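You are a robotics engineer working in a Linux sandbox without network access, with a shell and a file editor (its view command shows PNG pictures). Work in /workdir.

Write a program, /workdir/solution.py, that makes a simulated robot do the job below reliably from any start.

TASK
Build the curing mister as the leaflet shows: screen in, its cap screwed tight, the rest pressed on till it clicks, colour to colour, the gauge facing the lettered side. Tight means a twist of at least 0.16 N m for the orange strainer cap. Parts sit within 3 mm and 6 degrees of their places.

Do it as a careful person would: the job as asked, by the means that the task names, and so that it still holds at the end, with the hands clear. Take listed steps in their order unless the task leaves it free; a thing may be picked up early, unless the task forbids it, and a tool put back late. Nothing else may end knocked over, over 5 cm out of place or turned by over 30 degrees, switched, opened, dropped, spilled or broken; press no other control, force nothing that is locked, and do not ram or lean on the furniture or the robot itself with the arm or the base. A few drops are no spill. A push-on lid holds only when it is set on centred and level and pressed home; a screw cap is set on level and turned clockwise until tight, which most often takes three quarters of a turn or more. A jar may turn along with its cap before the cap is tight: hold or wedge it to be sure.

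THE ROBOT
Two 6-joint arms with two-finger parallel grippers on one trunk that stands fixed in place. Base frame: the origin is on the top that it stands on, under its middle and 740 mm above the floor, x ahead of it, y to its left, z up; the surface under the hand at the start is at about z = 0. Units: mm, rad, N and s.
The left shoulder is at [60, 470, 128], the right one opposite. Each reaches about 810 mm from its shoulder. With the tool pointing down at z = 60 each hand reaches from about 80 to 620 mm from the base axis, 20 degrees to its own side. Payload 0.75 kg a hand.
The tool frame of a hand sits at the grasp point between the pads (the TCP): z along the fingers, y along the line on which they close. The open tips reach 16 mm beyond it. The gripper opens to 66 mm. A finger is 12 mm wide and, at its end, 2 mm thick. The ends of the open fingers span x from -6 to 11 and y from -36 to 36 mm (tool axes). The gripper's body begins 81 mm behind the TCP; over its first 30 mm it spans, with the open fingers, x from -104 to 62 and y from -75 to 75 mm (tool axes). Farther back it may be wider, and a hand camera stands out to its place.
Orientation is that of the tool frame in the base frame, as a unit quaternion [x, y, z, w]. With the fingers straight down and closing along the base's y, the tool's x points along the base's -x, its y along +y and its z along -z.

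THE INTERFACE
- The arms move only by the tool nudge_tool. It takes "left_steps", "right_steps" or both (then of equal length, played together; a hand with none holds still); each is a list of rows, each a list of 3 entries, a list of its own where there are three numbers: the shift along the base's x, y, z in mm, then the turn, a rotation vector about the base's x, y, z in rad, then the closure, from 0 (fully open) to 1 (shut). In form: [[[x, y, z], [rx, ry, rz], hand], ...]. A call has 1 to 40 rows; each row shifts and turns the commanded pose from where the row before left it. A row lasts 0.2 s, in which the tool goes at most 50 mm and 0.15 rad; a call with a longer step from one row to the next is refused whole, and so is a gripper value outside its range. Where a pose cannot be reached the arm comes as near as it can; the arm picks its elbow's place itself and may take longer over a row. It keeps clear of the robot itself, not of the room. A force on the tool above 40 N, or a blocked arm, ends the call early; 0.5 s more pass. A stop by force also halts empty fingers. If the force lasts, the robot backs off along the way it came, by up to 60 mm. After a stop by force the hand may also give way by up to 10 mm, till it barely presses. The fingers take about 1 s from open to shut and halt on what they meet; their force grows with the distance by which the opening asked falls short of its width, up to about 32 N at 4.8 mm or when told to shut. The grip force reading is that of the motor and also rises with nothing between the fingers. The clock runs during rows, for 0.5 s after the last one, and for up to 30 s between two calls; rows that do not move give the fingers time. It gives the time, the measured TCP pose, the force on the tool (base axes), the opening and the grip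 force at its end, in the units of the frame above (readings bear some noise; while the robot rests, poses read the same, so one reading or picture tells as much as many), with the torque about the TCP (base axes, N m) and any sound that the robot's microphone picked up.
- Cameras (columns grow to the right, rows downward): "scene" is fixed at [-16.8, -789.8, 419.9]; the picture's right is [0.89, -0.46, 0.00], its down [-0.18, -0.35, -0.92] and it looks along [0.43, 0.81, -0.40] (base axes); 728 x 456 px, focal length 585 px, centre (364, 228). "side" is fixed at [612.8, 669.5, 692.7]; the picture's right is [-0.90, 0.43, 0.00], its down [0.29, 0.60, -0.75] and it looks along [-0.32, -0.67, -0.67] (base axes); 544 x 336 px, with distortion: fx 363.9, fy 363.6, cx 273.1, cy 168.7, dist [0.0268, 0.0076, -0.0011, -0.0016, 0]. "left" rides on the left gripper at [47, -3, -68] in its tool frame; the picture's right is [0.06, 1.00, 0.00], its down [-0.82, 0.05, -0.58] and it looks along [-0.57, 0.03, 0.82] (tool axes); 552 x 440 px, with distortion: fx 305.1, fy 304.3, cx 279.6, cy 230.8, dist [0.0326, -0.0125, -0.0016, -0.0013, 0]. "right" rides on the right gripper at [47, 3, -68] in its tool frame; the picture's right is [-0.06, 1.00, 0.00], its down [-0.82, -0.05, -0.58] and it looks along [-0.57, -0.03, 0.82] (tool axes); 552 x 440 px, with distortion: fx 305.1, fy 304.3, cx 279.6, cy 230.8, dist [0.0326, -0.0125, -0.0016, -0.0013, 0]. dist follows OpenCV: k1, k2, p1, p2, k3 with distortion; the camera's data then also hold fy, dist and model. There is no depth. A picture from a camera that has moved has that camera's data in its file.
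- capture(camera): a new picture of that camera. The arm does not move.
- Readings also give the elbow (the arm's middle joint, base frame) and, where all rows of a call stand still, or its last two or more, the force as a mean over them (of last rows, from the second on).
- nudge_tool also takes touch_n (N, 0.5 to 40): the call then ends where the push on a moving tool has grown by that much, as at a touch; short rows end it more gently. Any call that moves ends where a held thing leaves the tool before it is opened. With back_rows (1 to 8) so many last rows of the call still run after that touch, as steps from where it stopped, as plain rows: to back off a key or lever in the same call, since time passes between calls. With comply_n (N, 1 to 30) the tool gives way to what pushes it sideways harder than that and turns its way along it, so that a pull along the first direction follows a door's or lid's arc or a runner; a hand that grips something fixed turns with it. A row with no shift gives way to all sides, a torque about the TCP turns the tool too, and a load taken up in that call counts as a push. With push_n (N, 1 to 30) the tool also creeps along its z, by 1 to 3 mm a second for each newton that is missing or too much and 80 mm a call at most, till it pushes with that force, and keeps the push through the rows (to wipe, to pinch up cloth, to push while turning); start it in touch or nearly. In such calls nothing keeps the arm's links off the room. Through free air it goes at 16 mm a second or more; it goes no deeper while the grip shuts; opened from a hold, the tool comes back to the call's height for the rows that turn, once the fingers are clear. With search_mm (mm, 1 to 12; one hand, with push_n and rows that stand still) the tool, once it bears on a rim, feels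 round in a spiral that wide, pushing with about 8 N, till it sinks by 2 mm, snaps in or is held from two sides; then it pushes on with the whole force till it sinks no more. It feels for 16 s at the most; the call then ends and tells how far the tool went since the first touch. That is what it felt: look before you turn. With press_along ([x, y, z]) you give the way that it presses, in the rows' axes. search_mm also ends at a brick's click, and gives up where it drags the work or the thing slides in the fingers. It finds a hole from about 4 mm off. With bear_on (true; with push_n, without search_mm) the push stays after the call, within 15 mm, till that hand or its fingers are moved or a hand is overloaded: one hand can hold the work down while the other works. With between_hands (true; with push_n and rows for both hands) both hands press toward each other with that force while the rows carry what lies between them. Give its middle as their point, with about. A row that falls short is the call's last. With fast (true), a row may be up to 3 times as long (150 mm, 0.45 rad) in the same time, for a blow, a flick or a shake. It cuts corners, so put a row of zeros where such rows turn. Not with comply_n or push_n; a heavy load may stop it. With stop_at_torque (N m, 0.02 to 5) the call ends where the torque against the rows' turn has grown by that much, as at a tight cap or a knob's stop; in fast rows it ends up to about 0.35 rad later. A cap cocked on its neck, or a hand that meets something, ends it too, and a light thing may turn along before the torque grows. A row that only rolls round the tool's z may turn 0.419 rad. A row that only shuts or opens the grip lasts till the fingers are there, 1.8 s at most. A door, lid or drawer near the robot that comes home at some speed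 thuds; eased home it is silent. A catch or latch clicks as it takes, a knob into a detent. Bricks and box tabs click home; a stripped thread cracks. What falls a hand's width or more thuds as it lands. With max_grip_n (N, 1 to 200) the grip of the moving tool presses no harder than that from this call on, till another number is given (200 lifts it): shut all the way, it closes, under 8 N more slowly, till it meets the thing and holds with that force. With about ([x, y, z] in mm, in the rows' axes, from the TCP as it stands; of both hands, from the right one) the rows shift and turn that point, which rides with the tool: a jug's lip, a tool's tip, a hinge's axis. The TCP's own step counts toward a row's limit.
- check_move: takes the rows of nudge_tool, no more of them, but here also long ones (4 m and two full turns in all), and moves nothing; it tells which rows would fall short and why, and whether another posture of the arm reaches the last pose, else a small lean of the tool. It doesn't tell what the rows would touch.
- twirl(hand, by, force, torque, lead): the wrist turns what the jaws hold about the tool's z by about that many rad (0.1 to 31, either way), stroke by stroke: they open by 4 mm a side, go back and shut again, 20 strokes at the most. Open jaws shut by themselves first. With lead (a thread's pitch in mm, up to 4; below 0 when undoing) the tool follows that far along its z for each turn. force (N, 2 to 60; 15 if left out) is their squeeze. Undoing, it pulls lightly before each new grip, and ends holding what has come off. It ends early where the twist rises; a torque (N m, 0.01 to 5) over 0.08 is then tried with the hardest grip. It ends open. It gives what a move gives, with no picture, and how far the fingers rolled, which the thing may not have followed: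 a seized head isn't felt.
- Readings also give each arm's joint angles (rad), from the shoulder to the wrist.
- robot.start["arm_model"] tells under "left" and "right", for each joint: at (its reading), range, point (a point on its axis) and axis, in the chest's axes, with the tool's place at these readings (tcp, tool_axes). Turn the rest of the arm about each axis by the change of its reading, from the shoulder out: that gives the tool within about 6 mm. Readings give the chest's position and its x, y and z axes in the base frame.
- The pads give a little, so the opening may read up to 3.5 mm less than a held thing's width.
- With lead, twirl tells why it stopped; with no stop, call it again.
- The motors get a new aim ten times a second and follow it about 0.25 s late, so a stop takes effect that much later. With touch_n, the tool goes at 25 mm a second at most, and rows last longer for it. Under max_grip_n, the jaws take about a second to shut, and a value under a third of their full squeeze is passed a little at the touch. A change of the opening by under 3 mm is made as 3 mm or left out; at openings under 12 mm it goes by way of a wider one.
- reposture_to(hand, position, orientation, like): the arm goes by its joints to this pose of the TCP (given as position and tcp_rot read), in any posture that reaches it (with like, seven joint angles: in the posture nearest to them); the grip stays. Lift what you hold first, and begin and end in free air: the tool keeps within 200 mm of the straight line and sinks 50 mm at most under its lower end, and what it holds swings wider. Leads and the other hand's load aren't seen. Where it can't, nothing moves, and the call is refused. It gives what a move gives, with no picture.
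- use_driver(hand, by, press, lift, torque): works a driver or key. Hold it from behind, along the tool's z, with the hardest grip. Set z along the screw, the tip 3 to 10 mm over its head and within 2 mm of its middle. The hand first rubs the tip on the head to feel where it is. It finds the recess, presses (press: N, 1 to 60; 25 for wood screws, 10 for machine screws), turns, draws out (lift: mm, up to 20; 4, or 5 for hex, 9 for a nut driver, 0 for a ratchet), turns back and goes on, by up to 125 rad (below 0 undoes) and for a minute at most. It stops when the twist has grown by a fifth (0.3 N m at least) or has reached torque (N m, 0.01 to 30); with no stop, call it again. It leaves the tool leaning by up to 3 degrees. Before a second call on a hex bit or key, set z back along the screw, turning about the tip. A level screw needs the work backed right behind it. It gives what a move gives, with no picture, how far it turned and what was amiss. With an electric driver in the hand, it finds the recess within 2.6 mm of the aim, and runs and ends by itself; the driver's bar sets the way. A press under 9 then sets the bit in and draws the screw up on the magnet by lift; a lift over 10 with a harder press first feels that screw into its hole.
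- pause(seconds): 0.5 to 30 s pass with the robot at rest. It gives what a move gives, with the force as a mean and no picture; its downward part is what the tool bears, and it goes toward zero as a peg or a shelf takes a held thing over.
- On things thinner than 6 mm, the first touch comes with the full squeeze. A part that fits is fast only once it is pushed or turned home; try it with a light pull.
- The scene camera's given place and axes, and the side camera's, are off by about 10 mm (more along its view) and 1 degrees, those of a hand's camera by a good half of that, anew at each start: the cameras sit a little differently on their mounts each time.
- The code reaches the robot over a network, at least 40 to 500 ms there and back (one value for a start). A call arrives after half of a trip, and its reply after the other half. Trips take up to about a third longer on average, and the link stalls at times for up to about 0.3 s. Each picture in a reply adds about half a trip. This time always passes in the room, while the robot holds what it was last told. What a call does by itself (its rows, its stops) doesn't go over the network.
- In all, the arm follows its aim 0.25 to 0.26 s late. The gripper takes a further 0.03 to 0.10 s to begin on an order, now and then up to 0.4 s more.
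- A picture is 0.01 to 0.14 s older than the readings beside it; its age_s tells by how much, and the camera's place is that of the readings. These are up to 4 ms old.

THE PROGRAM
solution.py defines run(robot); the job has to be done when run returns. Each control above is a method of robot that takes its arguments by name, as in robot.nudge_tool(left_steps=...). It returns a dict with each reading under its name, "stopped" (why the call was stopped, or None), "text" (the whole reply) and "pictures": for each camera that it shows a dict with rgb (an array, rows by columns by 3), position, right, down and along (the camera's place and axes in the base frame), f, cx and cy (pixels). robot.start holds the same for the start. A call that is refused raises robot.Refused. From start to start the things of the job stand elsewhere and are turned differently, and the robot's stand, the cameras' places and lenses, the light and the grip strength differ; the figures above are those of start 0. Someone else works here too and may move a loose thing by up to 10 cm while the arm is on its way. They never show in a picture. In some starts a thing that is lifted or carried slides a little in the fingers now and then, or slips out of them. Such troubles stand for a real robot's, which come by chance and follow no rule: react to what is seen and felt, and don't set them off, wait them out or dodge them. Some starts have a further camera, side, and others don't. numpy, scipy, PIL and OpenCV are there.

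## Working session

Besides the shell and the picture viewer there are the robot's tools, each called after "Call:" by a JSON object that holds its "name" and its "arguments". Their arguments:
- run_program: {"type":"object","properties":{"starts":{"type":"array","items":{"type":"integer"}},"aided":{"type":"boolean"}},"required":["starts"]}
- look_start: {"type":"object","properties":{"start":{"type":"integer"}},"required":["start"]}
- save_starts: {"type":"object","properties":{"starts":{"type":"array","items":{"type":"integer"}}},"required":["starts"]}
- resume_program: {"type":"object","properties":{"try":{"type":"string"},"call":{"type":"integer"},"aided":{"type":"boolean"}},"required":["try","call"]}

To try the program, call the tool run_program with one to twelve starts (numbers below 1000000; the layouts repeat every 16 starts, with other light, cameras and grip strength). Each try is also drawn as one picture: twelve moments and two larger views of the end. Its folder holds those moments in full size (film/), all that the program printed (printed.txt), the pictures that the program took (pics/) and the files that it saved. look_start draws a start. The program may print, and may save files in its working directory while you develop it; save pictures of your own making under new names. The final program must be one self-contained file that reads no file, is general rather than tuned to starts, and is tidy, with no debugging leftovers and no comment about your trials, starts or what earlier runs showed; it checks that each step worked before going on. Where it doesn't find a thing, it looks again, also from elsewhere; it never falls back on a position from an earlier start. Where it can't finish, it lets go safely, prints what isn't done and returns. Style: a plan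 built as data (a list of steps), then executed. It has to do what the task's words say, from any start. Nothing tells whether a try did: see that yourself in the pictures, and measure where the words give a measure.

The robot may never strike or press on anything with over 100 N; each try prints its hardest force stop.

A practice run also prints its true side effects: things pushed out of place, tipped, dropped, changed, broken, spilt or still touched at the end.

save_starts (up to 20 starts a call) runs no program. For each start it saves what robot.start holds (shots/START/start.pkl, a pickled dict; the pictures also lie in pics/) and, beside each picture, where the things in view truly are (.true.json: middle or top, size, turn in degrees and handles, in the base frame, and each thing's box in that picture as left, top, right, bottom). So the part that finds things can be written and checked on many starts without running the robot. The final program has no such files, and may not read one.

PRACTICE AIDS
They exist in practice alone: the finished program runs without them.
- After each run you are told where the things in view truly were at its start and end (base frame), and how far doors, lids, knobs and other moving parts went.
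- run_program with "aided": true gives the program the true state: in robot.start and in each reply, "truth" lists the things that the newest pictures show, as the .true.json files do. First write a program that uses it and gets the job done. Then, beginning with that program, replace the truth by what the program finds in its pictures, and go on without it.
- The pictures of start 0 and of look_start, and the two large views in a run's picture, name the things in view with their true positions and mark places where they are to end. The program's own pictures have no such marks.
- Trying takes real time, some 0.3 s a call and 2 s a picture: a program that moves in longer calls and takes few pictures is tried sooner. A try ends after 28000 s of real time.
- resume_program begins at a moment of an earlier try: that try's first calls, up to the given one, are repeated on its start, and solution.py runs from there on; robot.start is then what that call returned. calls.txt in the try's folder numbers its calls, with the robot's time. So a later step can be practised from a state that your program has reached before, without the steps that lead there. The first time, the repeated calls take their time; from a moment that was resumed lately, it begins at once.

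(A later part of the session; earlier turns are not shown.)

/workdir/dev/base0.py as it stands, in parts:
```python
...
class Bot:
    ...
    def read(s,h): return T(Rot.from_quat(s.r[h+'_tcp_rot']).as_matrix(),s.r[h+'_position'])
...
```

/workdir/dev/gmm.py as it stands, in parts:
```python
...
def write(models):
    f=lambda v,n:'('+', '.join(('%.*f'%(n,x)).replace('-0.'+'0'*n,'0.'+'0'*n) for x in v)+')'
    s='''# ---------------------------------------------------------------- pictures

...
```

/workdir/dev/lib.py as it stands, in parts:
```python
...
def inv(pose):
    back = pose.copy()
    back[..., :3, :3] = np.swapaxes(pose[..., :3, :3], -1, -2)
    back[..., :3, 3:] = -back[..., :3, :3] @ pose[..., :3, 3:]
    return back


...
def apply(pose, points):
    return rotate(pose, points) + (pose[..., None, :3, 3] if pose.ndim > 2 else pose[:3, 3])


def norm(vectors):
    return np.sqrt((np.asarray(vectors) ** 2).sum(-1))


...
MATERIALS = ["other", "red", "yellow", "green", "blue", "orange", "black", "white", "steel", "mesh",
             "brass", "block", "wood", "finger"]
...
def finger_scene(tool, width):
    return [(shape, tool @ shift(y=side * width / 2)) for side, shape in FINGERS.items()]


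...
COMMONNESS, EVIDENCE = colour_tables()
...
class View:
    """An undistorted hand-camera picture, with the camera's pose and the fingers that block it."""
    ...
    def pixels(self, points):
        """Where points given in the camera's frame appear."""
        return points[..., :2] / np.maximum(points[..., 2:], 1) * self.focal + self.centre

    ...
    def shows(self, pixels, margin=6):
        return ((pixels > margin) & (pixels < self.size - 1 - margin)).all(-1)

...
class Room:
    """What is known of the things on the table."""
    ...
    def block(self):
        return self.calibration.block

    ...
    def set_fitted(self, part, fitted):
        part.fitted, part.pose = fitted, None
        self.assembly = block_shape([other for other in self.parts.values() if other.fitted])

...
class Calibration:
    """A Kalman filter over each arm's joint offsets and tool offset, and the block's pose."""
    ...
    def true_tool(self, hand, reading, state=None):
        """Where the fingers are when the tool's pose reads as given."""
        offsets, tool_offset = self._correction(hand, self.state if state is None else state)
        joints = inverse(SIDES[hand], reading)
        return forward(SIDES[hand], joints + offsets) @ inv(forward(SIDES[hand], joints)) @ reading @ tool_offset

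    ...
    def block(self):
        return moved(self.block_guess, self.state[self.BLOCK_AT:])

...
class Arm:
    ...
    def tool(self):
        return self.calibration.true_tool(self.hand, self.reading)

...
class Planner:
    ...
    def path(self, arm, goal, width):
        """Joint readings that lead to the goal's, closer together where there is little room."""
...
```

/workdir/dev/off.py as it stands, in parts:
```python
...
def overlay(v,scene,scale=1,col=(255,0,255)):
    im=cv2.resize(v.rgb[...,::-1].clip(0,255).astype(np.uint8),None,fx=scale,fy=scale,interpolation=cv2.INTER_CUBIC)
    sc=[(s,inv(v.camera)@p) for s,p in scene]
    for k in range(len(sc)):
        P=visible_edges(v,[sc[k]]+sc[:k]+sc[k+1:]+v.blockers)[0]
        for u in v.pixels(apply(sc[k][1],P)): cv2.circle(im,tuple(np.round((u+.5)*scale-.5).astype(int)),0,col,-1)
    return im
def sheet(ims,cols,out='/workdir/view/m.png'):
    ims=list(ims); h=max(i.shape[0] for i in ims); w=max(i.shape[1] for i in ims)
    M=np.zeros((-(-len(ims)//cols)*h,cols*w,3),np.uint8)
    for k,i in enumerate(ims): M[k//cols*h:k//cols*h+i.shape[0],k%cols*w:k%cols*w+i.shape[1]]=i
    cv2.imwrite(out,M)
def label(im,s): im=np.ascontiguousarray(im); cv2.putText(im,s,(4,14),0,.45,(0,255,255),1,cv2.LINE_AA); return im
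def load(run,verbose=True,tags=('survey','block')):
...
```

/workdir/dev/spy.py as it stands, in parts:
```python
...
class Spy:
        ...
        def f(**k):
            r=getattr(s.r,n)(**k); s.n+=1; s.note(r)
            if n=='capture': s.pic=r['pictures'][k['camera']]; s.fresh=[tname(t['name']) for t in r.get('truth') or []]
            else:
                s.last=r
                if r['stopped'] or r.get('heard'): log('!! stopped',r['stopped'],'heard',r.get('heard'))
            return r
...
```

```bash
cd /workdir; sed -n '/lower_onto/,$p' runs/017_start2/log.txt | cut -c1-200 | grep -v "take_in\|settle>"
```

```text
  69   155   17   lower_onto 
  71   161   17    find_in_hand> #29 sup 0.87 n 157 change [-0.1 -0.   0.2  0.1 -0.2 -0. ] y 0.2 w 20.8 err [-0.4 -0.6  0.2] tilt 0/2
  73   164   17    find_in_hand> #30 sup 0.91 n 155 change [ 0.   0.   0.1 -0.   0.1  0. ] y 0.2 w 20.8 err [-0.4 -1.  -1. ] tilt 0/1
  80   176   17    wiggle_to> over [-2.7  3.  18.7] entry 20.0 F [-8.2, 9.6, -0.8] T [-0.3, -0.19, 0.0] w 20.8
  81   181   17    wiggle_to> over [ 1.3 -1.1  7.8] entry 20.0 F [-13.2, 13.7, -2.6] T [-0.44, -0.3, -0.04] w 20.8
  82   183   17   let_go F [3.6, -2.6, 6.8] T [0.21, 0.3, 0.0] w 20.8
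  87   189   17   sits_right> False err [-2.6  0.9  2.3] tilt 0/0
  87   189   17  drop_in> DONE screen
  87   189   17  screw_on strainer cap
  87   189   17   inspect strainer cap
  92   204   18    locate> #33 strainer cap 0.86 err [-0.3  0.1  0.5] tilt 0/0
  92   204   18   route> left lean 24 r 21 cost 0.7 spot None
  92   204   18   pick strainer cap
  97   227   18    judge #34 0.95 moved [ -2.   -0.2  -1.    0.3   0.1 -17.2] err [-2.3 -0.2 -0.5] tilt 0/0
  97   227   18    SETBACK in pick the grip is blocked
  97   227   18  recover 
  99   230   18  screw_on strainer cap
  99   230   18   inspect strainer cap
 104   238   19    locate> #36 strainer cap 0.91 err [-1.1  0.4  0.7] tilt 0/0
 104   238   19   route> left lean 24 r 21 cost 0.6 spot None
 104   238   19   pick strainer cap
 107   244   19    judge #37 0.95 moved [-1.2 -0.8 -1.2 -0.2  0.4  1.7] err [-2.1 -0.3 -0.5] tilt 1/0
 113   254   19    find_in_hand> #38 sup 0.90 n 194 change [-0.6  0.2 -0.7 -0.2 -0.1  0.1] y 0.2 w 40.8 err [-2.5 -0.7 -0.1] tilt 0/0
 113   254   19   lower_onto 
 115   262   19    find_in_hand> #39 sup 0.83 n 193 change [ 0.1  0.1  0.1 -0.1 -0.7  0. ] y 0.3 w 40.8 err [-0.7 -1.  -1. ] tilt 0/1
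 118   266   20    find_in_hand> #40 sup 0.87 n 195 change [ 0.1 -0.1 -0.1  0.1  0.2 -0. ] y 0.2 w 40.8 err [-0.4 -0.3 -1.5] tilt 0/1
 125   279   20    wiggle_to> over [-1.   3.  16.7] entry 16.0 F [16.0, -15.3, 0.6] T [0.21, 0.41, 0.03] w 40.8
 126   283   20    wiggle_to> over [-0.2  0.3 15.2] entry 16.0 F [-0.4, 1.4, -4.8] T [-0.29, -0.3, -0.03] w 40.8
 128   285   20    find_in_hand> #41 sup 0.84 n 193 change [-0.1  0.1  0.1 -0.1 -0.3  0. ] y 0.3 w 40.8 err [-0.7 -0.6 -1.5] tilt 1/0
 130   291   20    wiggle_to> over [-1.1  0.8  6.5] entry 16.0 F [9.0, -8.3, 6.4] T [0.13, 0.21, 0.0] w 40.8
 131   291   20   find_in_hand> #42 sup 0.84 n 194 change [-0.3  0.2  0.2 -0.3 -0.6  0.1] y 0.5 w 40.8 err [-0.5 -0.6 -1.2] tilt 0/0
 131   291   20   over [-1.56  0.93  6.4 ] {'name': 'orange strainer cap', 'centre': [486.0, 47.0, 72.0], 'size': [42.0, 42.0, 42.0], 'yaw': -108.0, 'tilt': 0, 'foot_top_z': [51.0, 93.0]}
 131   291   20   let_go F [9.0, -8.3, 6.4] T [0.13, 0.21, 0.0] w 40.8
 136   298   20   cap #43 [ 1.02 -0.82  6.05  0.02 -0.02 -4.6 ] 0.95 cap [487.0, 47.0, 72.0] -108.0 0 blk [371.0, 68.0] -179.0
 136   298   20   stroke left 130 lean 24
 139   304   21   cap #44 [ 1.81  0.02  5.67  0.54 -0.44  3.55] 0.95 cap [487.0, 47.0, 72.0] -108.0 0 blk [371.0, 68.0] -179.0
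 142   311   21   closed F [8.7, -14.7, 9.1] T [0.21, 0.39, 0.2] w 41.3 9.0
 144   314   21   turned 60 d 59/60 lag -0.69 F [20.5, -22.4, -2.8] T [0.41, 0.12, 0.03] w 41.3 cap [486.0, 47.0, 72.0] -167.0 0 blk [371.0, 68.0] -179.0
 146   319   21   turned 120 d 60/60 lag -0.57 F [-24.7, 16.4, -1.7] T [-0.09, -0.28, 0.2] w 41.3 cap [486.0, 47.0, 72.0] 133.0 0 blk [371.0, 69.0] -179.0
 148   320   21   turned 125 d 5/5 lag -0.73 F [-24.5, 16.9, -2.3] T [-0.11, -0.42, 0.2] w 41.3 cap [486.0, 47.0, 72.0] 128.0 0 blk [371.0, 68.0] -179.0
 148   320   21   let_go F [-24.5, 16.9, -2.3] T [-0.11, -0.42, 0.2] w 41.3
 153   327   21   cap #48 [-0.46 -0.82  6.4  -0.38  0.18 -5.36] 0.96 cap [487.0, 47.0, 72.0] 128.0 0 blk [371.0, 68.0] -179.0
 156   335   21   cap #49 [ 1.47  0.56  5.16  1.24 -2.29  1.49] 0.88 cap [487.0, 47.0, 72.0] 128.0 0 blk [371.0, 68.0] -179.0
 161   344   21   closed F [5.2, -6.9, 6.7] T [0.22, 0.35, 0.16] w 40.8 9.4
 163   348   21   turned 185 d 60/60 lag -0.07 F [18.1, -20.0, -3.8] T [0.35, 0.12, 0.03] w 40.8 cap [486.0, 48.0, 71.0] 67.0 0 blk [371.0, 69.0] -179.0
 165   352   21   turned 245 d 59/60 lag -0.62 F [-15.1, 11.0, 0.6] T [-0.05, -0.28, 0.22] w 40.8 cap [486.0, 48.0, 71.0] 8.0 0 blk [371.0, 69.0] -178.0
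 167   353   21   turned 250 d 5/5 lag -0.74 F [-25.4, 18.3, 0.3] T [-0.14, -0.33, 0.24] w 40.8 cap [486.0, 48.0, 71.0] 3.0 0 blk [371.0, 69.0] -178.0
 167   353   21   let_go F [-25.4, 18.3, 0.3] T [-0.14, -0.33, 0.24] w 40.8
 172   360   22   cap #53 [-1.05 -1.44  4.71 -1.    0.25 -2.61] 0.99 cap [486.0, 48.0, 71.0] 3.0 0 blk [371.0, 69.0] -178.0
 174   367   22   cap #54 [ 1.76  0.6   4.37  1.31 -2.34 -3.53] 0.85 cap [486.0, 48.0, 71.0] 3.0 0 blk [371.0, 69.0] -178.0
 176   372   22   closed F [-17.4, 21.1, 0.5] T [-0.2, -0.31, -0.23] w 40.2 8.7
 178   376   22   turned 310 d 59/60 lag -0.45 F [17.8, -19.1, -1.2] T [0.38, 0.29, 0.04] w 40.2 cap [486.0, 48.0, 70.0] -57.0 0 blk [371.0, 69.0] -178.0
 180   380   22   turned 370 d 60/60 lag -0.78 F [-4.6, 3.4, 2.8] T [0.14, -0.19, 0.16] w 40.2 cap [487.0, 48.0, 70.0] -117.0 0 blk [371.0, 69.0] -178.0
 182   382   22   turned 375 d 5/5 lag -0.95 F [-26.2, 18.6, 0.1] T [-0.17, -0.42, 0.22] w 40.2 cap [487.0, 48.0, 70.0] -122.0 0 blk [371.0, 69.0] -178.0
 182   382   22   let_go F [-26.2, 18.6, 0.1] T [-0.17, -0.42, 0.22] w 40.2
 187   389   22   cap #58 [-1.14 -1.32  4.21 -1.55  0.63  1.2 ] 0.92 cap [487.0, 48.0, 70.0] -121.0 0 blk [371.0, 69.0] -178.0
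 190   396   23   cap #59 [ 1.71  0.6   3.42  1.09 -1.02  0.71] 0.72 cap [487.0, 48.0, 70.0] -121.0 0 blk [371.0, 69.0] -178.0
 193   403   23   closed F [7.6, -12.3, 8.7] T [0.32, 0.44, 0.19] w 40.5 9.3
 195   407   23   turned 435 d 59/60 lag -0.52 F [12.8, -14.1, -5.4] T [0.23, 0.03, 0.04] w 40.5 cap [487.0, 48.0, 70.0] 180.0 0 blk [371.0, 69.0] -178.0
 197   411   23   turned 495 d 58/60 lag -0.46 F [-25.5, 17.5, -1.2] T [-0.13, -0.45, 0.21] w 40.2 cap [487.0, 48.0, 69.0] 122.0 0 blk [371.0, 69.0] -178.0
 199   412   23   turned 500 d 5/5 lag -0.51 F [-25.5, 19.2, -1.0] T [-0.14, -0.4, 0.24] w 40.2 cap [487.0, 48.0, 69.0] 117.0 0 blk [371.0, 69.0] -178.0
 199   412   23   let_go F [-25.5, 19.2, -1.0] T [-0.14, -0.4, 0.24] w 40.2
 204   419   23   cap #63 [-1.23 -0.99  3.46 -1.17  0.53 -1.35] 0.90 cap [487.0, 49.0, 69.0] 117.0 0 blk [371.0, 69.0] -178.0
 207   427   23   cap #64 [ 1.74  0.45  2.7   0.59 -1.38  1.64] 0.72 cap [487.0, 49.0, 69.0] 117.0 0 blk [371.0, 69.0] -178.0
 210   434   23   closed F [9.6, -15.2, 8.7] T [0.29, 0.35, 0.18] w 40.8 8.9
 212   437   23   turned 560 d 59/60 lag -0.44 F [16.7, -18.7, -3.4] T [0.46, 0.17, 0.03] w 40.5 cap [487.0, 49.0, 69.0] 58.0 0 blk [371.0, 70.0] -178.0
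 214   441   23   turned 620 d 55/60 lag -0.54 F [-23.0, 17.3, 0.3] T [-0.16, -0.41, 0.24] w 40.2 cap [487.0, 49.0, 69.0] 3.0 0 blk [371.0, 70.0] -178.0
 216   443   23   turned 625 d 5/5 lag -0.71 F [-19.0, 13.8, 1.9] T [0.01, -0.24, 0.22] w 40.2 cap [487.0, 49.0, 69.0] -2.0 0 blk [371.0, 69.0] -178.0
 216   443   23   let_go F [-19.0, 13.8, 1.9] T [0.01, -0.24, 0.22] w 40.2
 221   450   24   cap #68 [-1.41 -1.14  2.88 -1.54  0.95 -1.33] 0.89 cap [487.0, 49.0, 69.0] -2.0 0 blk [371.0, 70.0] -178.0
 224   458   24   cap #69 [ 1.67  0.49  2.07  1.14 -2.   -4.86] 0.83 cap [487.0, 49.0, 69.0] -2.0 0 blk [371.0, 70.0] -178.0
 228   466   24   closed F [11.9, -19.3, 11.7] T [0.27, 0.36, 0.14] w 40.8 8.9
 230   468   24   turned 645 d 20/20 lag -0.60 F [16.9, -22.6, -1.3] T [0.5, 0.17, 0.15] w 40.5 cap [487.0, 50.0, 69.0] -22.0 0 blk [371.0, 70.0] -178.0
 232   470   24   turned 665 d 19/20 lag -0.69 F [16.8, -20.2, -0.8] T [0.43, 0.25, 0.12] w 40.5 cap [487.0, 50.0, 69.0] -41.0 0 blk [371.0, 70.0] -178.0
 234   473   24   turned 685 d 18/20 lag -0.31 F [6.4, -7.3, -9.1] T [-0.15, -0.34, 0.01] w 40.2 cap [487.0, 50.0, 68.0] -59.0 0 blk [371.0, 70.0] -178.0
 236   475   24   turned 705 d 20/20 lag -0.59 F [-14.6, 11.3, -0.2] T [-0.29, -0.38, 0.16] w 40.2 cap [487.0, 50.0, 68.0] -79.0 0 blk [371.0, 70.0] -178.0
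 238   478   24   turned 725 d 19/20 lag -1.04 F [-19.8, 13.7, -1.1] T [-0.05, -0.35, 0.16] w 40.2 cap [487.0, 50.0, 68.0] -98.0 0 blk [371.0, 70.0] -178.0
 240   480   24   turned 745 d 20/20 lag -0.91 F [-26.1, 18.7, 0.1] T [-0.11, -0.41, 0.18] w 40.2 cap [487.0, 50.0, 68.0] -118.0 0 blk [371.0, 70.0] -178.0
 242   481   24   turned 750 d 5/5 lag -1.15 F [-27.0, 20.7, 0.3] T [-0.14, -0.4, 0.21] w 40.2 cap [487.0, 50.0, 68.0] -123.0 0 blk [371.0, 70.0] -178.0
 242   481   24   let_go F [-27.0, 20.7, 0.3] T [-0.14, -0.4, 0.21] w 40.2
 247   488   24   cap #77 [-1.1  -0.89  2.   -1.13  0.28 -0.02] 0.92 cap [487.0, 50.0, 68.0] -123.0 0 blk [371.0, 70.0] -178.0
 250   496   24   cap #78 [ 1.49  0.35  1.66  0.92 -2.21 -4.49] 0.92 cap [487.0, 50.0, 68.0] -123.0 0 blk [371.0, 70.0] -178.0
 256   506   24   closed F [-17.0, 20.5, -0.5] T [-0.39, -0.37, -0.26] w 40.8 8.7
 258   508   24   turned 770 d 20/20 lag -0.36 F [19.1, -23.6, 0.8] T [0.5, 0.17, 0.16] w 40.8 cap [487.0, 51.0, 68.0] -142.0 0 blk [371.0, 71.0] -178.0
 260   510   25   turned 790 d 19/20 lag -0.23 F [17.5, -20.2, -0.6] T [0.52, 0.2, 0.13] w 40.5 cap [487.0, 51.0, 68.0] -161.0 0 blk [371.0, 71.0] -178.0
 262   513   25   turned 810 d 19/20 lag -0.24 F [7.0, -8.1, -5.0] T [-0.17, -0.03, 0.01] w 40.5 cap [486.0, 51.0, 68.0] 180.0 0 blk [371.0, 71.0] -178.0
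 264   516   25   turned 830 d 19/20 lag -0.37 F [-13.4, 10.6, 0.4] T [-0.21, -0.5, 0.06] w 40.2 cap [486.0, 51.0, 68.0] 161.0 0 blk [371.0, 71.0] -178.0
 266   518   25   turned 850 d 19/20 lag -0.77 F [-16.8, 12.7, 0.1] T [-0.16, -0.48, 0.19] w 40.2 cap [486.0, 51.0, 68.0] 142.0 0 blk [371.0, 71.0] -178.0
 268   520   25   turned 870 d 20/20 lag -0.80 F [-15.5, 12.2, 2.0] T [-0.05, -0.41, 0.2] w 40.2 cap [486.0, 51.0, 67.0] 122.0 0 blk [371.0, 71.0] -178.0
 270   522   25   turned 875 d 5/5 lag -0.61 F [-23.4, 16.5, -0.3] T [-0.07, -0.45, 0.21] w 40.2 cap [486.0, 51.0, 67.0] 117.0 0 blk [371.0, 71.0] -178.0
 270   522   25   let_go F [-23.4, 16.5, -0.3] T [-0.07, -0.45, 0.21] w 40.2
 275   529   25   cap #86 [-1.01 -1.    1.65 -1.7   1.07  2.15] 0.90 cap [486.0, 51.0, 67.0] 117.0 0 blk [371.0, 71.0] -178.0
 278   537   25   cap #87 [ 1.21  0.14  1.    0.76 -2.48 -3.82] 0.88 cap [486.0, 51.0, 67.0] 117.0 0 blk [371.0, 71.0] -178.0
 283   546   25   closed F [4.9, -6.8, 7.1] T [0.18, 0.29, 0.12] w 40.8 9.7
 285   548   25   turned 895 d 19/20 lag -0.12 F [16.7, -23.0, -1.0] T [0.66, 0.24, 0.19] w 40.8 cap [487.0, 51.0, 67.0] 98.0 0 blk [371.0, 70.0] -178.0
 287   550   25   turned 915 d 20/20 lag -0.25 F [17.8, -21.1, -1.9] T [0.53, 0.16, 0.12] w 40.8 cap [487.0, 51.0, 67.0] 78.0 0 blk [371.0, 70.0] -178.0
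 289   553   25   turned 935 d 20/20 lag -0.84 F [16.5, -17.0, -3.3] T [0.44, 0.22, 0.05] w 40.8 cap [487.0, 51.0, 67.0] 58.0 0 blk [371.0, 70.0] -178.0
 291   556   25   turned 955 d 16/20 lag -0.64 F [-8.0, 5.9, 1.0] T [-0.09, -0.4, 0.1] w 40.2 cap [487.0, 51.0, 67.0] 42.0 0 blk [371.0, 70.0] -178.0
 293   558   25   turned 975 d 19/20 lag -0.99 F [-18.9, 13.2, -0.5] T [-0.21, -0.41, 0.16] w 40.2 cap [487.0, 51.0, 67.0] 23.0 0 blk [371.0, 70.0] -178.0
 295   560   25   turned 995 d 21/20 lag -0.62 F [-23.9, 17.2, 0.3] T [-0.14, -0.5, 0.19] w 40.2 cap [487.0, 51.0, 67.0] 2.0 0 blk [371.0, 70.0] -178.0
 297   562   25   turned 1000 d 4/5 lag -0.91 F [-24.9, 18.3, 0.0] T [-0.16, -0.36, 0.21] w 40.2 cap [487.0, 51.0, 67.0] -2.0 0 blk [371.0, 70.0] -178.0
 297   562   25   let_go F [-24.9, 18.3, 0.0] T [-0.16, -0.36, 0.21] w 40.2
 302   569   25   cap #95 [-1.31 -1.09  0.99 -1.76  0.74 -4.34] 0.94 cap [487.0, 51.0, 67.0] -2.0 0 blk [371.0, 70.0] -178.0
 305   576   26   cap #96 [ 1.38  0.31  0.55  1.03 -2.47 -6.12] 0.91 cap [487.0, 51.0, 67.0] -2.0 0 blk [371.0, 70.0] -178.0
 311   587   26   closed F [17.1, -19.9, -1.1] T [0.13, -0.01, 0.02] w 41.0 9.1
 313   589   26   turned 1020 d 19/20 lag -0.54 F [17.6, -23.9, 0.3] T [0.46, 0.23, 0.2] w 41.0 cap [487.0, 50.0, 67.0] -22.0 0 blk [371.0, 70.0] -178.0
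 315   591   26   turned 1040 d 20/20 lag -0.41 F [17.4, -21.8, 0.7] T [0.52, 0.15, 0.13] w 41.0 cap [487.0, 50.0, 67.0] -42.0 0 blk [371.0, 70.0] -178.0
 317   593   26   turned 1060 d 20/20 lag -1.13 F [16.3, -17.2, 1.1] T [0.3, 0.22, 0.06] w 41.0 cap [487.0, 50.0, 66.0] -62.0 0 blk [371.0, 70.0] -178.0
 319   596   26   turned 1080 d 20/20 lag -0.34 F [-9.4, 5.1, 0.3] T [-0.07, -0.49, 0.1] w 41.0 cap [487.0, 51.0, 66.0] -82.0 0 blk [371.0, 71.0] -178.0
 321   598   26   turned 1100 d 20/20 lag -0.73 F [-19.1, 12.1, 0.4] T [-0.14, -0.52, 0.16] w 41.0 cap [487.0, 51.0, 66.0] -102.0 0 blk [371.0, 71.0] -178.0
 323   600   26   turned 1120 d 19/20 lag -1.11 F [-25.3, 16.9, 0.0] T [-0.26, -0.24, 0.27] w 41.0 cap [487.0, 51.0, 66.0] -121.0 0 blk [371.0, 71.0] -178.0
 325   602   26   turned 1125 d 3/5 lag -1.25 F [-27.7, 18.2, -0.8] T [-0.11, -0.29, 0.35] w 41.0 cap [487.0, 51.0, 66.0] -124.0 0 blk [371.0, 71.0] -178.0
 325   602   26   let_go F [-27.7, 18.2, -0.8] T [-0.11, -0.29, 0.35] w 41.0
 330   610   26   cap #104 [-1.23 -1.31 -0.08 -1.38  0.62  0.95] 0.89 cap [487.0, 51.0, 66.0] -124.0 0 blk [371.0, 71.0] -178.0
 332   616   26   cap #105 [ 1.57  0.23 -0.23  0.59 -2.57 -0.32] 0.95 cap [487.0, 51.0, 66.0] -124.0 0 blk [371.0, 71.0] -178.0
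 334   621   26   closed F [9.7, -14.4, 12.4] T [0.26, 0.29, 0.13] w 41.0 9.4
 336   624   26   turned 1145 d 8/20 lag -1.34 F [11.3, -14.5, -5.0] T [0.22, 0.0, 0.42] w 40.5 cap [487.0, 52.0, 66.0] -132.0 0 blk [371.0, 71.0] -178.0
 338   626   26   turned 1165 d 7/20 lag -0.70 F [16.8, -19.2, -5.7] T [0.15, -0.05, 0.24] w 40.5 cap [485.0, 56.0, 66.0] -139.0 0 blk [369.0, 74.0] -177.0
 340   629   26   turned 1185 d -1/20 lag -0.53 F [21.3, -21.0, -1.9] T [0.3, 0.22, 0.06] w 38.3 cap [482.0, 62.0, 66.0] -138.0 0 blk [366.0, 78.0] -176.0
 341   630   26   grip 17 15.5
 343   633   26   turned 1205 d 0/20 lag -1.07 F [-13.0, 8.3, -0.3] T [-0.19, -0.37, 0.25] w 37.0 cap [480.0, 66.0, 66.0] -138.0 0 blk [364.0, 81.0] -176.0
 345   636   26   turned 1225 d 0/20 lag -1.33 F [-3.8, -3.4, 6.1] T [0.13, -0.02, 0.24] w 34.8 cap [480.0, 67.0, 66.0] -138.0 0 blk [364.0, 82.0] -175.0
 346   637   26   grip 24 19.1
 348   639   26   turned 1245 d -1/20 lag -1.25 F [-21.6, 7.5, 3.3] T [0.05, -0.24, 0.36] w 28.6 cap [483.0, 68.0, 66.0] -137.0 0 blk [366.0, 83.0] -175.0
 349   642   26   !! stopped stopped in row 2 (left hand): the held thing left the tool; the commanded pose is now the measured one heard None
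 350   642   26   turned 1250 d -1/5 lag 0.00 F [-2.9, 1.8, -1.7] T [-0.24, -0.14, 0.09] w 0.0 cap [487.0, 72.0, 66.0] -136.0 0 blk [370.0, 85.0] -174.0
 350   642   26   let_go F [-2.9, 1.8, -1.7] T [-0.24, -0.14, 0.09] w 0.0
 355   649   27   cap #113 [-1.86  0.23  2.05 -2.02 -0.25 -0.68] 0.16 cap [487.0, 73.0, 66.0] -136.0 0 blk [370.0, 85.0] -174.0
 357   656   27   cap #114 [-0.09 -0.99 -0.6   4.23  0.18 -3.67] 0.09 cap [487.0, 73.0, 66.0] -136.0 0 blk [370.0, 85.0] -174.0
 359   661   27    !! stopped stopped in row 3 (left hand): the force on the tool passed its limit at 40 N (the readings are from after the stop); the commanded pose is now the measured one heard None
 362   665   27    !! stopped stopped in row 2 (left hand): the force on the tool passed its limit at 40 N (the readings are from after the stop); the commanded pose is now the measured one heard None
 363   668   27   closed F [-0.4, 1.4, 0.4] T [0.18, -0.02, 0.01] w 0.0 14.8
 365   670   27   turned 1270 d 0/20 lag -0.01 F [12.2, -18.3, 15.9] T [0.27, 0.19, 0.17] w 0.0 cap [499.0, 51.0, 66.0] -141.0 0 blk [383.0, 72.0] -178.0
 366   671   27   grip 31 14.2
 368   673   27   turned 1290 d 0/20 lag 0.68 F [11.4, -17.7, 15.3] T [0.3, 0.22, 0.13] w 0.0 cap [499.0, 51.0, 66.0] -141.0 0 blk [383.0, 72.0] -178.0
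 370   676   27   turned 1310 d 0/20 lag 1.05 F [7.0, -12.5, 12.9] T [0.1, 0.07, 0.01] w 0.0 cap [499.0, 51.0, 66.0] -141.0 0 blk [383.0, 72.0] -178.0
 371   677   27   grip 38 14.1
 371   677   27   let_go F [6.8, -13.2, 12.6] T [0.27, 0.25, 0.01] w 0.0
 376   684   27   cap #118 [ 1.94  0.23  6.88  1.94 10.95  3.82] 0.30 cap [499.0, 51.0, 66.0] -141.0 0 blk [383.0, 72.0] -178.0
 376   684   27  screw_on> DONE strainer cap
 377   689   27  END
```

```bash
cd /workdir
sed -n '/lower_onto/,/stroke/p' runs/017_start2/log.txt | cut -c1-150 | grep "settle>\|wiggle\|lower"; echo; sed -n '/lower_onto/,/stroke/p' runs/017_start7/log.txt | cut -c1-150 | grep "settle>\|wiggle\|lower"; echo; cut -c1-220 runs/017_start4/log.txt | grep -v take_in | head -30
```

```text
  69   155   17   lower_onto 
  79   172   17    settle> False [ 0.  -0.7 -4.3]
  80   176   17    wiggle_to> over [-2.7  3.  18.7] entry 20.0 F [-8.2, 9.6, -0.8] T [-0.3, -0.19, 0.0] w 20.8
  81   181   17    wiggle_to> over [ 1.3 -1.1  7.8] entry 20.0 F [-13.2, 13.7, -2.6] T [-0.44, -0.3, -0.04] w 20.8
 108   247   19    settle> True [-1.8  0.7  0.5]
 110   250   19    settle> True [-0.3  0.6  0.1]
 113   254   19   lower_onto 
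 116   264   19    settle> True [ 0.7 -0.7  0.3]
 124   274   20    settle> False [-0.1 -1.4  1.6]
 125   279   20    wiggle_to> over [-1.   3.  16.7] entry 16.0 F [16.0, -15.3, 0.6] T [0.21, 0.41, 0.03] w 40.8
 126   283   20    wiggle_to> over [-0.2  0.3 15.2] entry 16.0 F [-0.4, 1.4, -4.8] T [-0.29, -0.3, -0.03] w 40.8
 129   287   20    settle> True [-0.1  0.2 -1.3]
 130   291   20    wiggle_to> over [-1.1  0.8  6.5] entry 16.0 F [9.0, -8.3, 6.4] T [0.13, 0.21, 0.0] w 40.8

  73   159   18   lower_onto 
  83   172   18    settle> False [-0.4  1.  -1.9]
  84   177   18    wiggle_to> over [-0.6  0.1 12.6] entry 20.0 F [1.2, -2.9, 5.0] T [0.39, 0.24, 0.01] w 20.8
  99   204   20    settle> True [-0.1  0.4 -0.3]
 100   206   20    settle> True [-0.1  0.6  1.3]
 103   210   20   lower_onto 
 107   223   20    settle> True [ 0.4  0.4 -0. ]
 110   226   20    settle> True [-0.4 -0.4 -0.2]
 111   230   20    wiggle_to> over [ 1.7 -2.3 14. ] entry 16.0 F [3.4, -5.5, 16.7] T [0.62, 0.07, 0.05] w 39.7
 112   235   20    wiggle_to> over [ 3.4 -3.6 13.8] entry 16.0 F [0.3, -3.2, 16.1] T [0.33, -0.13, -0.05] w 39.7
 120   243   20    settle> False [ 0.3  0.9 -0.2]
 121   248   20    wiggle_to> over [ 0.8 -0.1  8.9] entry 16.0 F [2.4, -5.4, 5.2] T [0.24, 0.17, 0.0] w 39.7

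   0     0    1  /workdir/runs/017_start4
   0     0    1  get_ready 
  14    20    2  survey 
  14    20    2   find_block 
  34    66    3   find_block 
  55   113   15   locate> #24 strainer cap 0.97 err [ 4.3 -2.5 -0.5] tilt 0/0; green riser 0.78 err [-2.3 -5.1 -1.3] tilt 0/0; hose tail 0.84 err [ 2.8 -2.6 -0.3] tilt 96/97; yellow riser 0.72 err [-2.4 -5.2 -2.3] tilt 0
  55   113   16   locate> #24 
  55   113   16  survey> board [353.58  58.7 ] missing ['screen']
  55   113   16  drop_in screen
  55   113   16   survey 
  55   113   16    find_block 
  72   158   18    find_block 
  89   192   28    locate> #40 green riser 0.85 err [-3.  -5.  -1.5] tilt 0/0; hose tail 0.98 err [ 3.  -2.7 -0.5] tilt 99/97; strainer cap 0.95 err [ 4.5 -2.6 -0. ] tilt 1/0; yellow riser 0.80 err [-3.6 -5.  -2.9] tilt 
  89   192   30    locate> #40 
  89   192   30   survey> board [353.58  58.7 ] missing ['screen']
  89   192   30   survey 
  89   192   30    find_block 
 106   240   32    find_block 
 123   276   44    locate> #56 green riser 0.79 err [-2.3 -5.5 -1. ] tilt 0/0; strainer cap 0.95 err [ 4.3 -2.1 -1.4] tilt 1/0; hose tail 0.90 err [ 3.9 -4.2 -0.2] tilt 95/97; red riser 0.81 err [-3.1 -5.2 -2.5] tilt 92/
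 123   276   45    locate> #56 
 123   276   45   survey> board [353.58  58.7 ] missing ['screen']
 123   276   45   SETBACK in drop_in it is not to be found
 123   276   45  recover 
 125   291   45  drop_in screen
 125   291   45   survey 
 125   291   45    find_block 
 142   326   47    find_block 
 159   364   60    locate> #72 green riser 0.82 err [-2.3 -5.3 -2.5] tilt 0/0; strainer cap 0.95 err [ 5.5 -2.9 -0.2] tilt 0/0; yellow riser 0.80 err [-2.9 -5.8 -2.4] tilt 0/0; red riser 0.84 err [-3.2 -5.4 -2.5] tilt 92
 159   364   60    locate> #72 
 159   364   60   survey> board [353.58  58.7 ] missing []
```

```bash
cd /workdir; cat dev/off.py; cat tools/mont.py tools/crops.py; sed -n 74,82p runs/017_start2/calls.txt | cut -c1-300
```

```text
import sys,pickle,glob,time; sys.path[:0]=['/workdir/dev','/workdir/tools']
from lib import *
np.set_printoptions(linewidth=200,suppress=True,precision=2)
BLOCK=block_shape()
def tcp(r,h): return frame(Rotation.from_quat(r[h+'_tcp_rot']).as_matrix(),r[h+'_position'])
def overlay(v,scene,scale=1,col=(255,0,255)):
    im=cv2.resize(v.rgb[...,::-1].clip(0,255).astype(np.uint8),None,fx=scale,fy=scale,interpolation=cv2.INTER_CUBIC)
    sc=[(s,inv(v.camera)@p) for s,p in scene]
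    for k in range(len(sc)):
        P=visible_edges(v,[sc[k]]+sc[:k]+sc[k+1:]+v.blockers)[0]
        for u in v.pixels(apply(sc[k][1],P)): cv2.circle(im,tuple(np.round((u+.5)*scale-.5).astype(int)),0,col,-1)
    return im
def sheet(ims,cols,out='/workdir/view/m.png'):
    ims=list(ims); h=max(i.shape[0] for i in ims); w=max(i.shape[1] for i in ims)
    M=np.zeros((-(-len(ims)//cols)*h,cols*w,3),np.uint8)
    for k,i in enumerate(ims): M[k//cols*h:k//cols*h+i.shape[0],k%cols*w:k%cols*w+i.shape[1]]=i
    cv2.imwrite(out,M)
def label(im,s): im=np.ascontiguousarray(im); cv2.putText(im,s,(4,14),0,.45,(0,255,255),1,cv2.LINE_AA); return im
def load(run,verbose=True,tags=('survey','block')):
    L=[e for e in pickle.load(open(f'/workdir/runs/{run}/log.pkl','rb')) if e['tag'] in tags]
    V=[View(e['pic']) for e in L]; mount={}; cal=Calibration()
    for h in SIDES:
        k=[i for i,e in enumerate(L) if e['cam']==h]; nom=inv(tcp(L[k[0]]['r'],h))@V[k[0]].reported
        mount[h]=fit_mount([V[i] for i in k[:2]],[L[i]['r'][h+'_width'] for i in k[:2]],nom)
        for i in k: v=V[i]; v.hand=h; v.reading=v.reported@inv(nom); v.blockers=finger_scene(inv(mount[h]),L[i]['r'][h+'_width'])
    def upd():
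        for v in V: v.tool=cal.true_tool(v.hand,v.reading); v.camera=v.tool@mount[v.hand]
    upd(); first=True; seen=set()
    for e,v in zip(L,V):
        if e['tag']!='block': continue
        t=time.time()
        f=search_block(BLOCK,v,()) if v.hand not in seen else fit_edges(BLOCK,cal.block,[v],stiffness((15,15,15,4,4,4)),reaches=(12,8,5,3,2,2))
        if f.support<.6: f=search_block(BLOCK,v,())
        if first: cal.restart_block(f.pose); first=False
        ok=f.support>.6 and cal.observe(v.hand,v.reading,v.tool,f); upd()
        if ok: seen.add(v.hand)
        v.block=inv(v.camera)@cal.block
        if verbose: print('  ',v.hand,'sup %.2f n %d'%(f.support,f.count),ok,'chi %.1f'%getattr(cal,'surprise',-1),'%.2fs'%(time.time()-t))
    return L,V,cal
if __name__=='__main__':
    ims=[]
    for run in sorted(glob.glob('/workdir/runs/008*')):
        run=run.split('/')[-1]; L,V,cal=load(run,len(sys.argv)>1); t=[x for e in L for x in e['truth'] if x['name']=='mister block'][0]
        print(run,cal.block[:3,3]-t['centre'],(wrap(heading(cal.block[:,0])-t['yaw']*DEG)/DEG).round(2),'L',cal.state[:6]/DEG,cal.state[6:9],'R',cal.state[12:18]/DEG,cal.state[18:21])
        ims.append(label(cv2.resize(overlay(V[4],[(BLOCK,cal.block)]),None,fx=.8,fy=.8,interpolation=cv2.INTER_AREA),run))
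    sheet(ims,4)
import sys,cv2,numpy as np,os
# mont.py out cols scale rot files...
out,cols,scale,rot=sys.argv[1],int(sys.argv[2]),float(sys.argv[3]),int(sys.argv[4])
ims=[]
for f in sys.argv[5:]:
    im=cv2.imread(f)
    if rot: im=im[::-1,::-1].copy()
    im=cv2.resize(im,None,fx=scale,fy=scale,interpolation=cv2.INTER_CUBIC if scale>1 else cv2.INTER_AREA)
    cv2.putText(im,os.path.basename(f)[:-4],(5,18),0,0.55,(0,255,255),1,cv2.LINE_AA)
    ims.append(im)
h=max(i.shape[0] for i in ims);w=max(i.shape[1] for i in ims)
rows=(len(ims)+cols-1)//cols
M=np.zeros((rows*h,cols*w,3),np.uint8)
for k,i in enumerate(ims): M[k//cols*h:k//cols*h+i.shape[0],k%cols*w:k%cols*w+i.shape[1]]=i
cv2.imwrite(out,M)
import sys,pickle,cv2,numpy as np
# crops.py out cols half scale run:idx ...
out,cols,half,scale=sys.argv[1],int(sys.argv[2]),int(sys.argv[3]),float(sys.argv[4])
C={};ims=[]
for a in sys.argv[5:]:
    r,i=a.split(':')
    if r not in C: C[r]=pickle.load(open(f'runs/{r}/log.pkl','rb'))
    im=C[r][int(i)]['pic']['rgb'][231-half:231+half,280-half:280+half][::-1,::-1,::-1].copy()
    im=cv2.resize(im,None,fx=scale,fy=scale,interpolation=cv2.INTER_CUBIC)
    cv2.putText(im,a[4:],(5,18),0,0.5,(0,255,255),1,cv2.LINE_AA); ims.append(im)
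while len(ims)%cols: ims.append(ims[0]*0)
cv2.imwrite(out,np.vstack([np.hstack(ims[i:i+cols]) for i in range(0,len(ims),cols)]))
74 165.5 s nudge_tool
75 166.7 s nudge_tool
76 168.2 s nudge_tool
77 169.4 s nudge_tool
78 170.7 s nudge_tool
79 171.9 s nudge_tool
80 176.5 s nudge_tool
81 181.2 s nudge_tool
82 183.2 s nudge_tool
```

```bash
cd /workdir; cat > dev/rec.py <<'E'
from off import *
def records(run):
    out={}
    with open(f'/workdir/runs/{run}/rec.pkl','rb') as f:
        while 1:
            try: r=pickle.load(f)
            except EOFError: break
            if 'n' in r: r['run']=run; out[r['n']]=r
    return out
def view_of(r):
    fs=glob.glob(f"/workdir/runs/{r['run']}/pics/{r['call']:03d}_{r['hand']}.*g") or glob.glob(f"/workdir/runs/{r['run']}/pics/{r['call']+1:03d}_{r['hand']}.*g")
    v=View(dict(r['pic'],rgb=cv2.imread(fs[0])[...,::-1].copy())); v.camera,v.tool,v.reading,v.hand,v.n=r['camera'],r['tool'],r['reading'],r['hand'],r['n']
    v.blockers=finger_scene(inv(r['mount']),r['width']); v.mount=r['mount']; return v
def room_of(r):
    cal=Calibration(); cal.state=r['state'].copy(); cal.block_guess=r['guess']; room=Room(cal); room.board=r['board']
    for n in r['fitted']: room.set_fitted(room.parts[n],True)
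    for n,p in r['poses'].items(): room.parts[n].pose=p
    if r['held']: room.parts[r['held']].held=True
    return room
def replace(views,room):
    for v in views: v.tool=room.calibration.true_tool(v.hand,v.reading); v.camera=v.tool@v.mount
def crop(v,point,half=60,scale=2,scene=()):
    im=overlay(v,list(scene),scale) if scene else cv2.resize(v.rgb[...,::-1].clip(0,255).astype(np.uint8),None,fx=scale,fy=scale,interpolation=cv2.INTER_CUBIC)
    u=(v.pixels(apply(inv(v.camera),np.array(point,float)))*scale).astype(int); h=int(half*scale)
    im=cv2.copyMakeBorder(im,3*h,3*h,3*h,3*h,cv2.BORDER_CONSTANT); u=np.clip(u,-h,np.array(im.shape[1::-1])-5*h)+3*h
    return label(im[u[1]-h:u[1]+h,u[0]-h:u[0]+h],'#%d'%v.n)
def evid(v,mats):
    return (np.dstack([EVIDENCE[v.cells,MATERIALS.index(m)] for m in mats][::-1])*127+128).astype(np.uint8)
E
cat > /tmp/a.py <<'E'
import sys; sys.path.insert(0,'/workdir/dev')
from rec import *
R=records('017_start4'); ims=[]
p=np.array([156,221,11.])
for n in range(5,41):
    r=R[n]; v=view_of(r); c=apply(inv(v.camera),p)
    if c[2]>0 and v.shows(v.pixels(c)):
        print(n,r['call'],norm(c).round(),v.pixels(c).round()); ims.append(crop(v,p,50,2.5)); w=view_of(r); w.rgb=evid(v,['white','mesh','steel'])[...,::-1].astype(np.float32); ims.append(crop(w,p,50,2.5))
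sheet(ims[:12],6)
E
python3 /tmp/a.py; ls runs/017_start4/pics | head -5; grep -n "locate>" runs/017_start4/log.txt | grep -o "screen [^;]*"; sed -n '30,60p' runs/017_start4/log.txt | cut -c1-150 | grep -v take_in | tail -12
```

```text
000_left.json
000_left.png
000_right.json
000_right.png
000_scene.json
screen 0.52 err [433.6  67.1   1.7] tilt 86/90
 142   326   47    find_block 
 159   364   60    locate> #72 green riser 0.82 err [-2.3 -5.3 -2.5] tilt 0/0; strainer cap 0.95 err [ 5.5 -2.9 -0.2] tilt 0/0; yellow riser 0.80 err 
 159   364   60    locate> #72 
 159   364   60   survey> board [353.58  58.7 ] missing []
 159   364   60   inspect screen
 164   387   61    locate> #74 
 164   387   61   search_near screen
 168   396   61    locate> #76 
 168   396   62    locate> #76 
 168   396   62   survey 
 168   396   62    find_block 
 184   426   63    find_block Traceback (most recent call last):
  File "/tmp/a.py", line 6, in <module>
    r=R[n]; v=view_of(r); c=apply(inv(v.camera),p)
              ~~~~~~~^^^
  File "/workdir/dev/rec.py", line 12, in view_of
    v=View(dict(r['pic'],rgb=cv2.imread(fs[0])[...,::-1].copy())); v.camera,v.tool,v.reading,v.hand,v.n=r['camera'],r['tool'],r['reading'],r['hand'],r['n']
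                                        ~~^^^
IndexError: list index out of range
```

View /workdir/view/m.png

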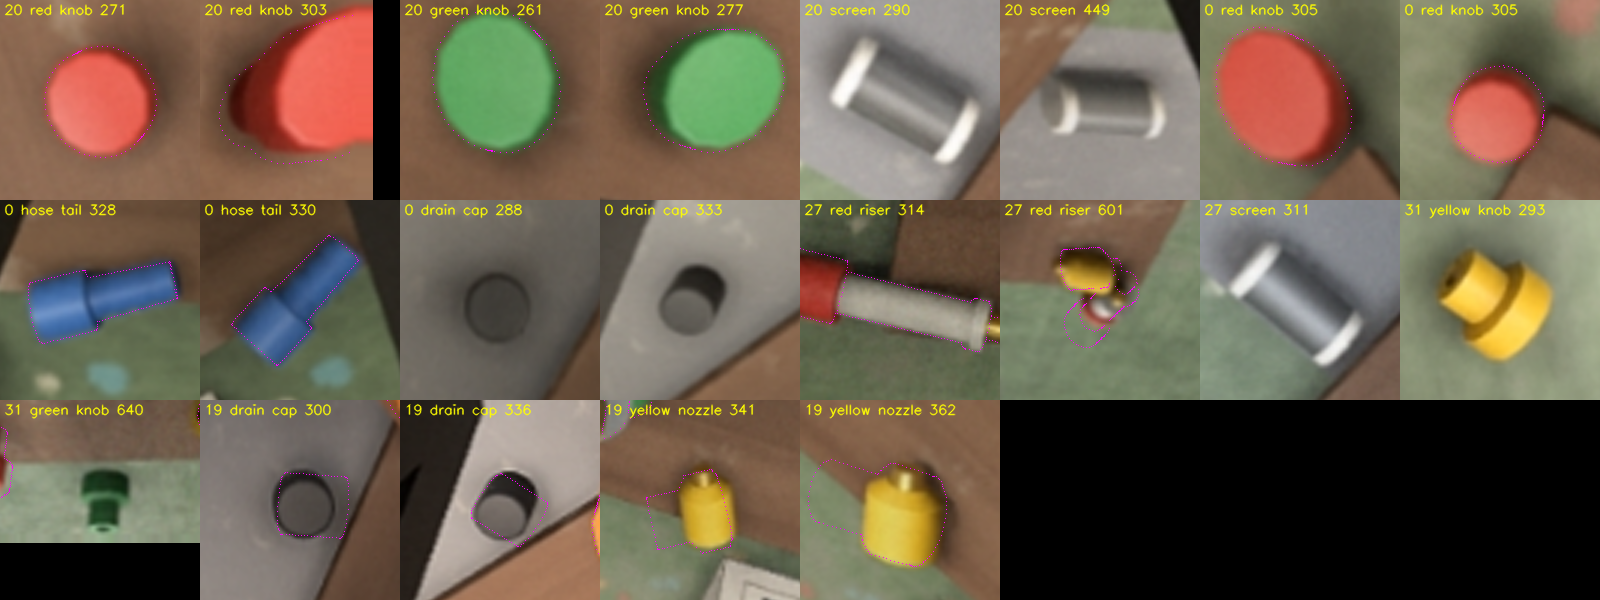

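```bash
cd /workdir; ls runs/017_start4/pics | head -40 | tr '\n' ' '; grep -n capture runs/017_start4/calls.txt | head -12; python3 - <<'E'
import sys; sys.path.insert(0,'/workdir/dev')
from rec import *
R=records('017_start4'); print([(n,R[n]['call']) for n in range(1,12)])
E
```

```text
000_left.json 000_left.png 000_right.json 000_right.png 000_scene.json 000_scene.png 000_side.json 000_side.png 009_left.json 009_left.png 011_left.json 011_left.png 015_right.json 015_right.png 017_right.json 017_right.png 020_left.json 020_left.png 022_left.json 022_left.png 025_left.json 025_left.png 028_left.json 028_left.png 030_left.json 030_left.png 033_left.json 033_left.png 036_left.json 036_left.png 038_left.json 038_left.png 041_left.json 041_left.png 043_left.json 043_left.png 047_right.json 047_right.png 050_right.json 050_right.png 7:7 11.4 s capture
9:9 14.3 s capture
12:12 18.3 s capture
14:14 20.7 s capture
16:16 24.6 s capture
18:18 28.2 s capture
20:20 36.9 s capture
22:22 43.2 s capture
24:24 48.0 s capture
26:26 51.8 s capture
28:28 55.7 s capture
30:30 59.5 s capture
[(1, 7), (2, 9), (3, 12), (4, 14), (5, 16), (6, 18), (7, 20), (8, 22), (9, 24), (10, 26), (11, 28)]
```

```bash
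cd /workdir; python3 - <<'E'
s=open('dev/rec.py').read()
a=s.index('    fs=glob'); b=s.index('    v=View')
s=s[:a]+'''    fs=sorted((f for f in glob.glob(f"/workdir/runs/{r['run']}/pics/*.*g") if '/000_' not in f),key=lambda f:int(f.split('/')[-1].split('_')[0]))[r['n']-1:]; assert r['hand'] in fs[0]\n'''+s[b:]
open('dev/rec.py','w').write(s)
E
python3 /tmp/a.py
```

```text
8 22 396.0 [533. 355.]
12 30 289.0 [180.  27.]
14 34 290.0 [336. 195.]
15 37 458.0 [504.  22.]
17 41 565.0 [147. 204.]
18 43 534.0 [137. 117.]
24 55 472.0 [464. 336.]
30 68 284.0 [104.  90.]
32 72 289.0 [322. 206.]
33 75 431.0 [543.  40.]
34 77 476.0 [191.  38.]
40 89 470.0 [527. 203.]
```

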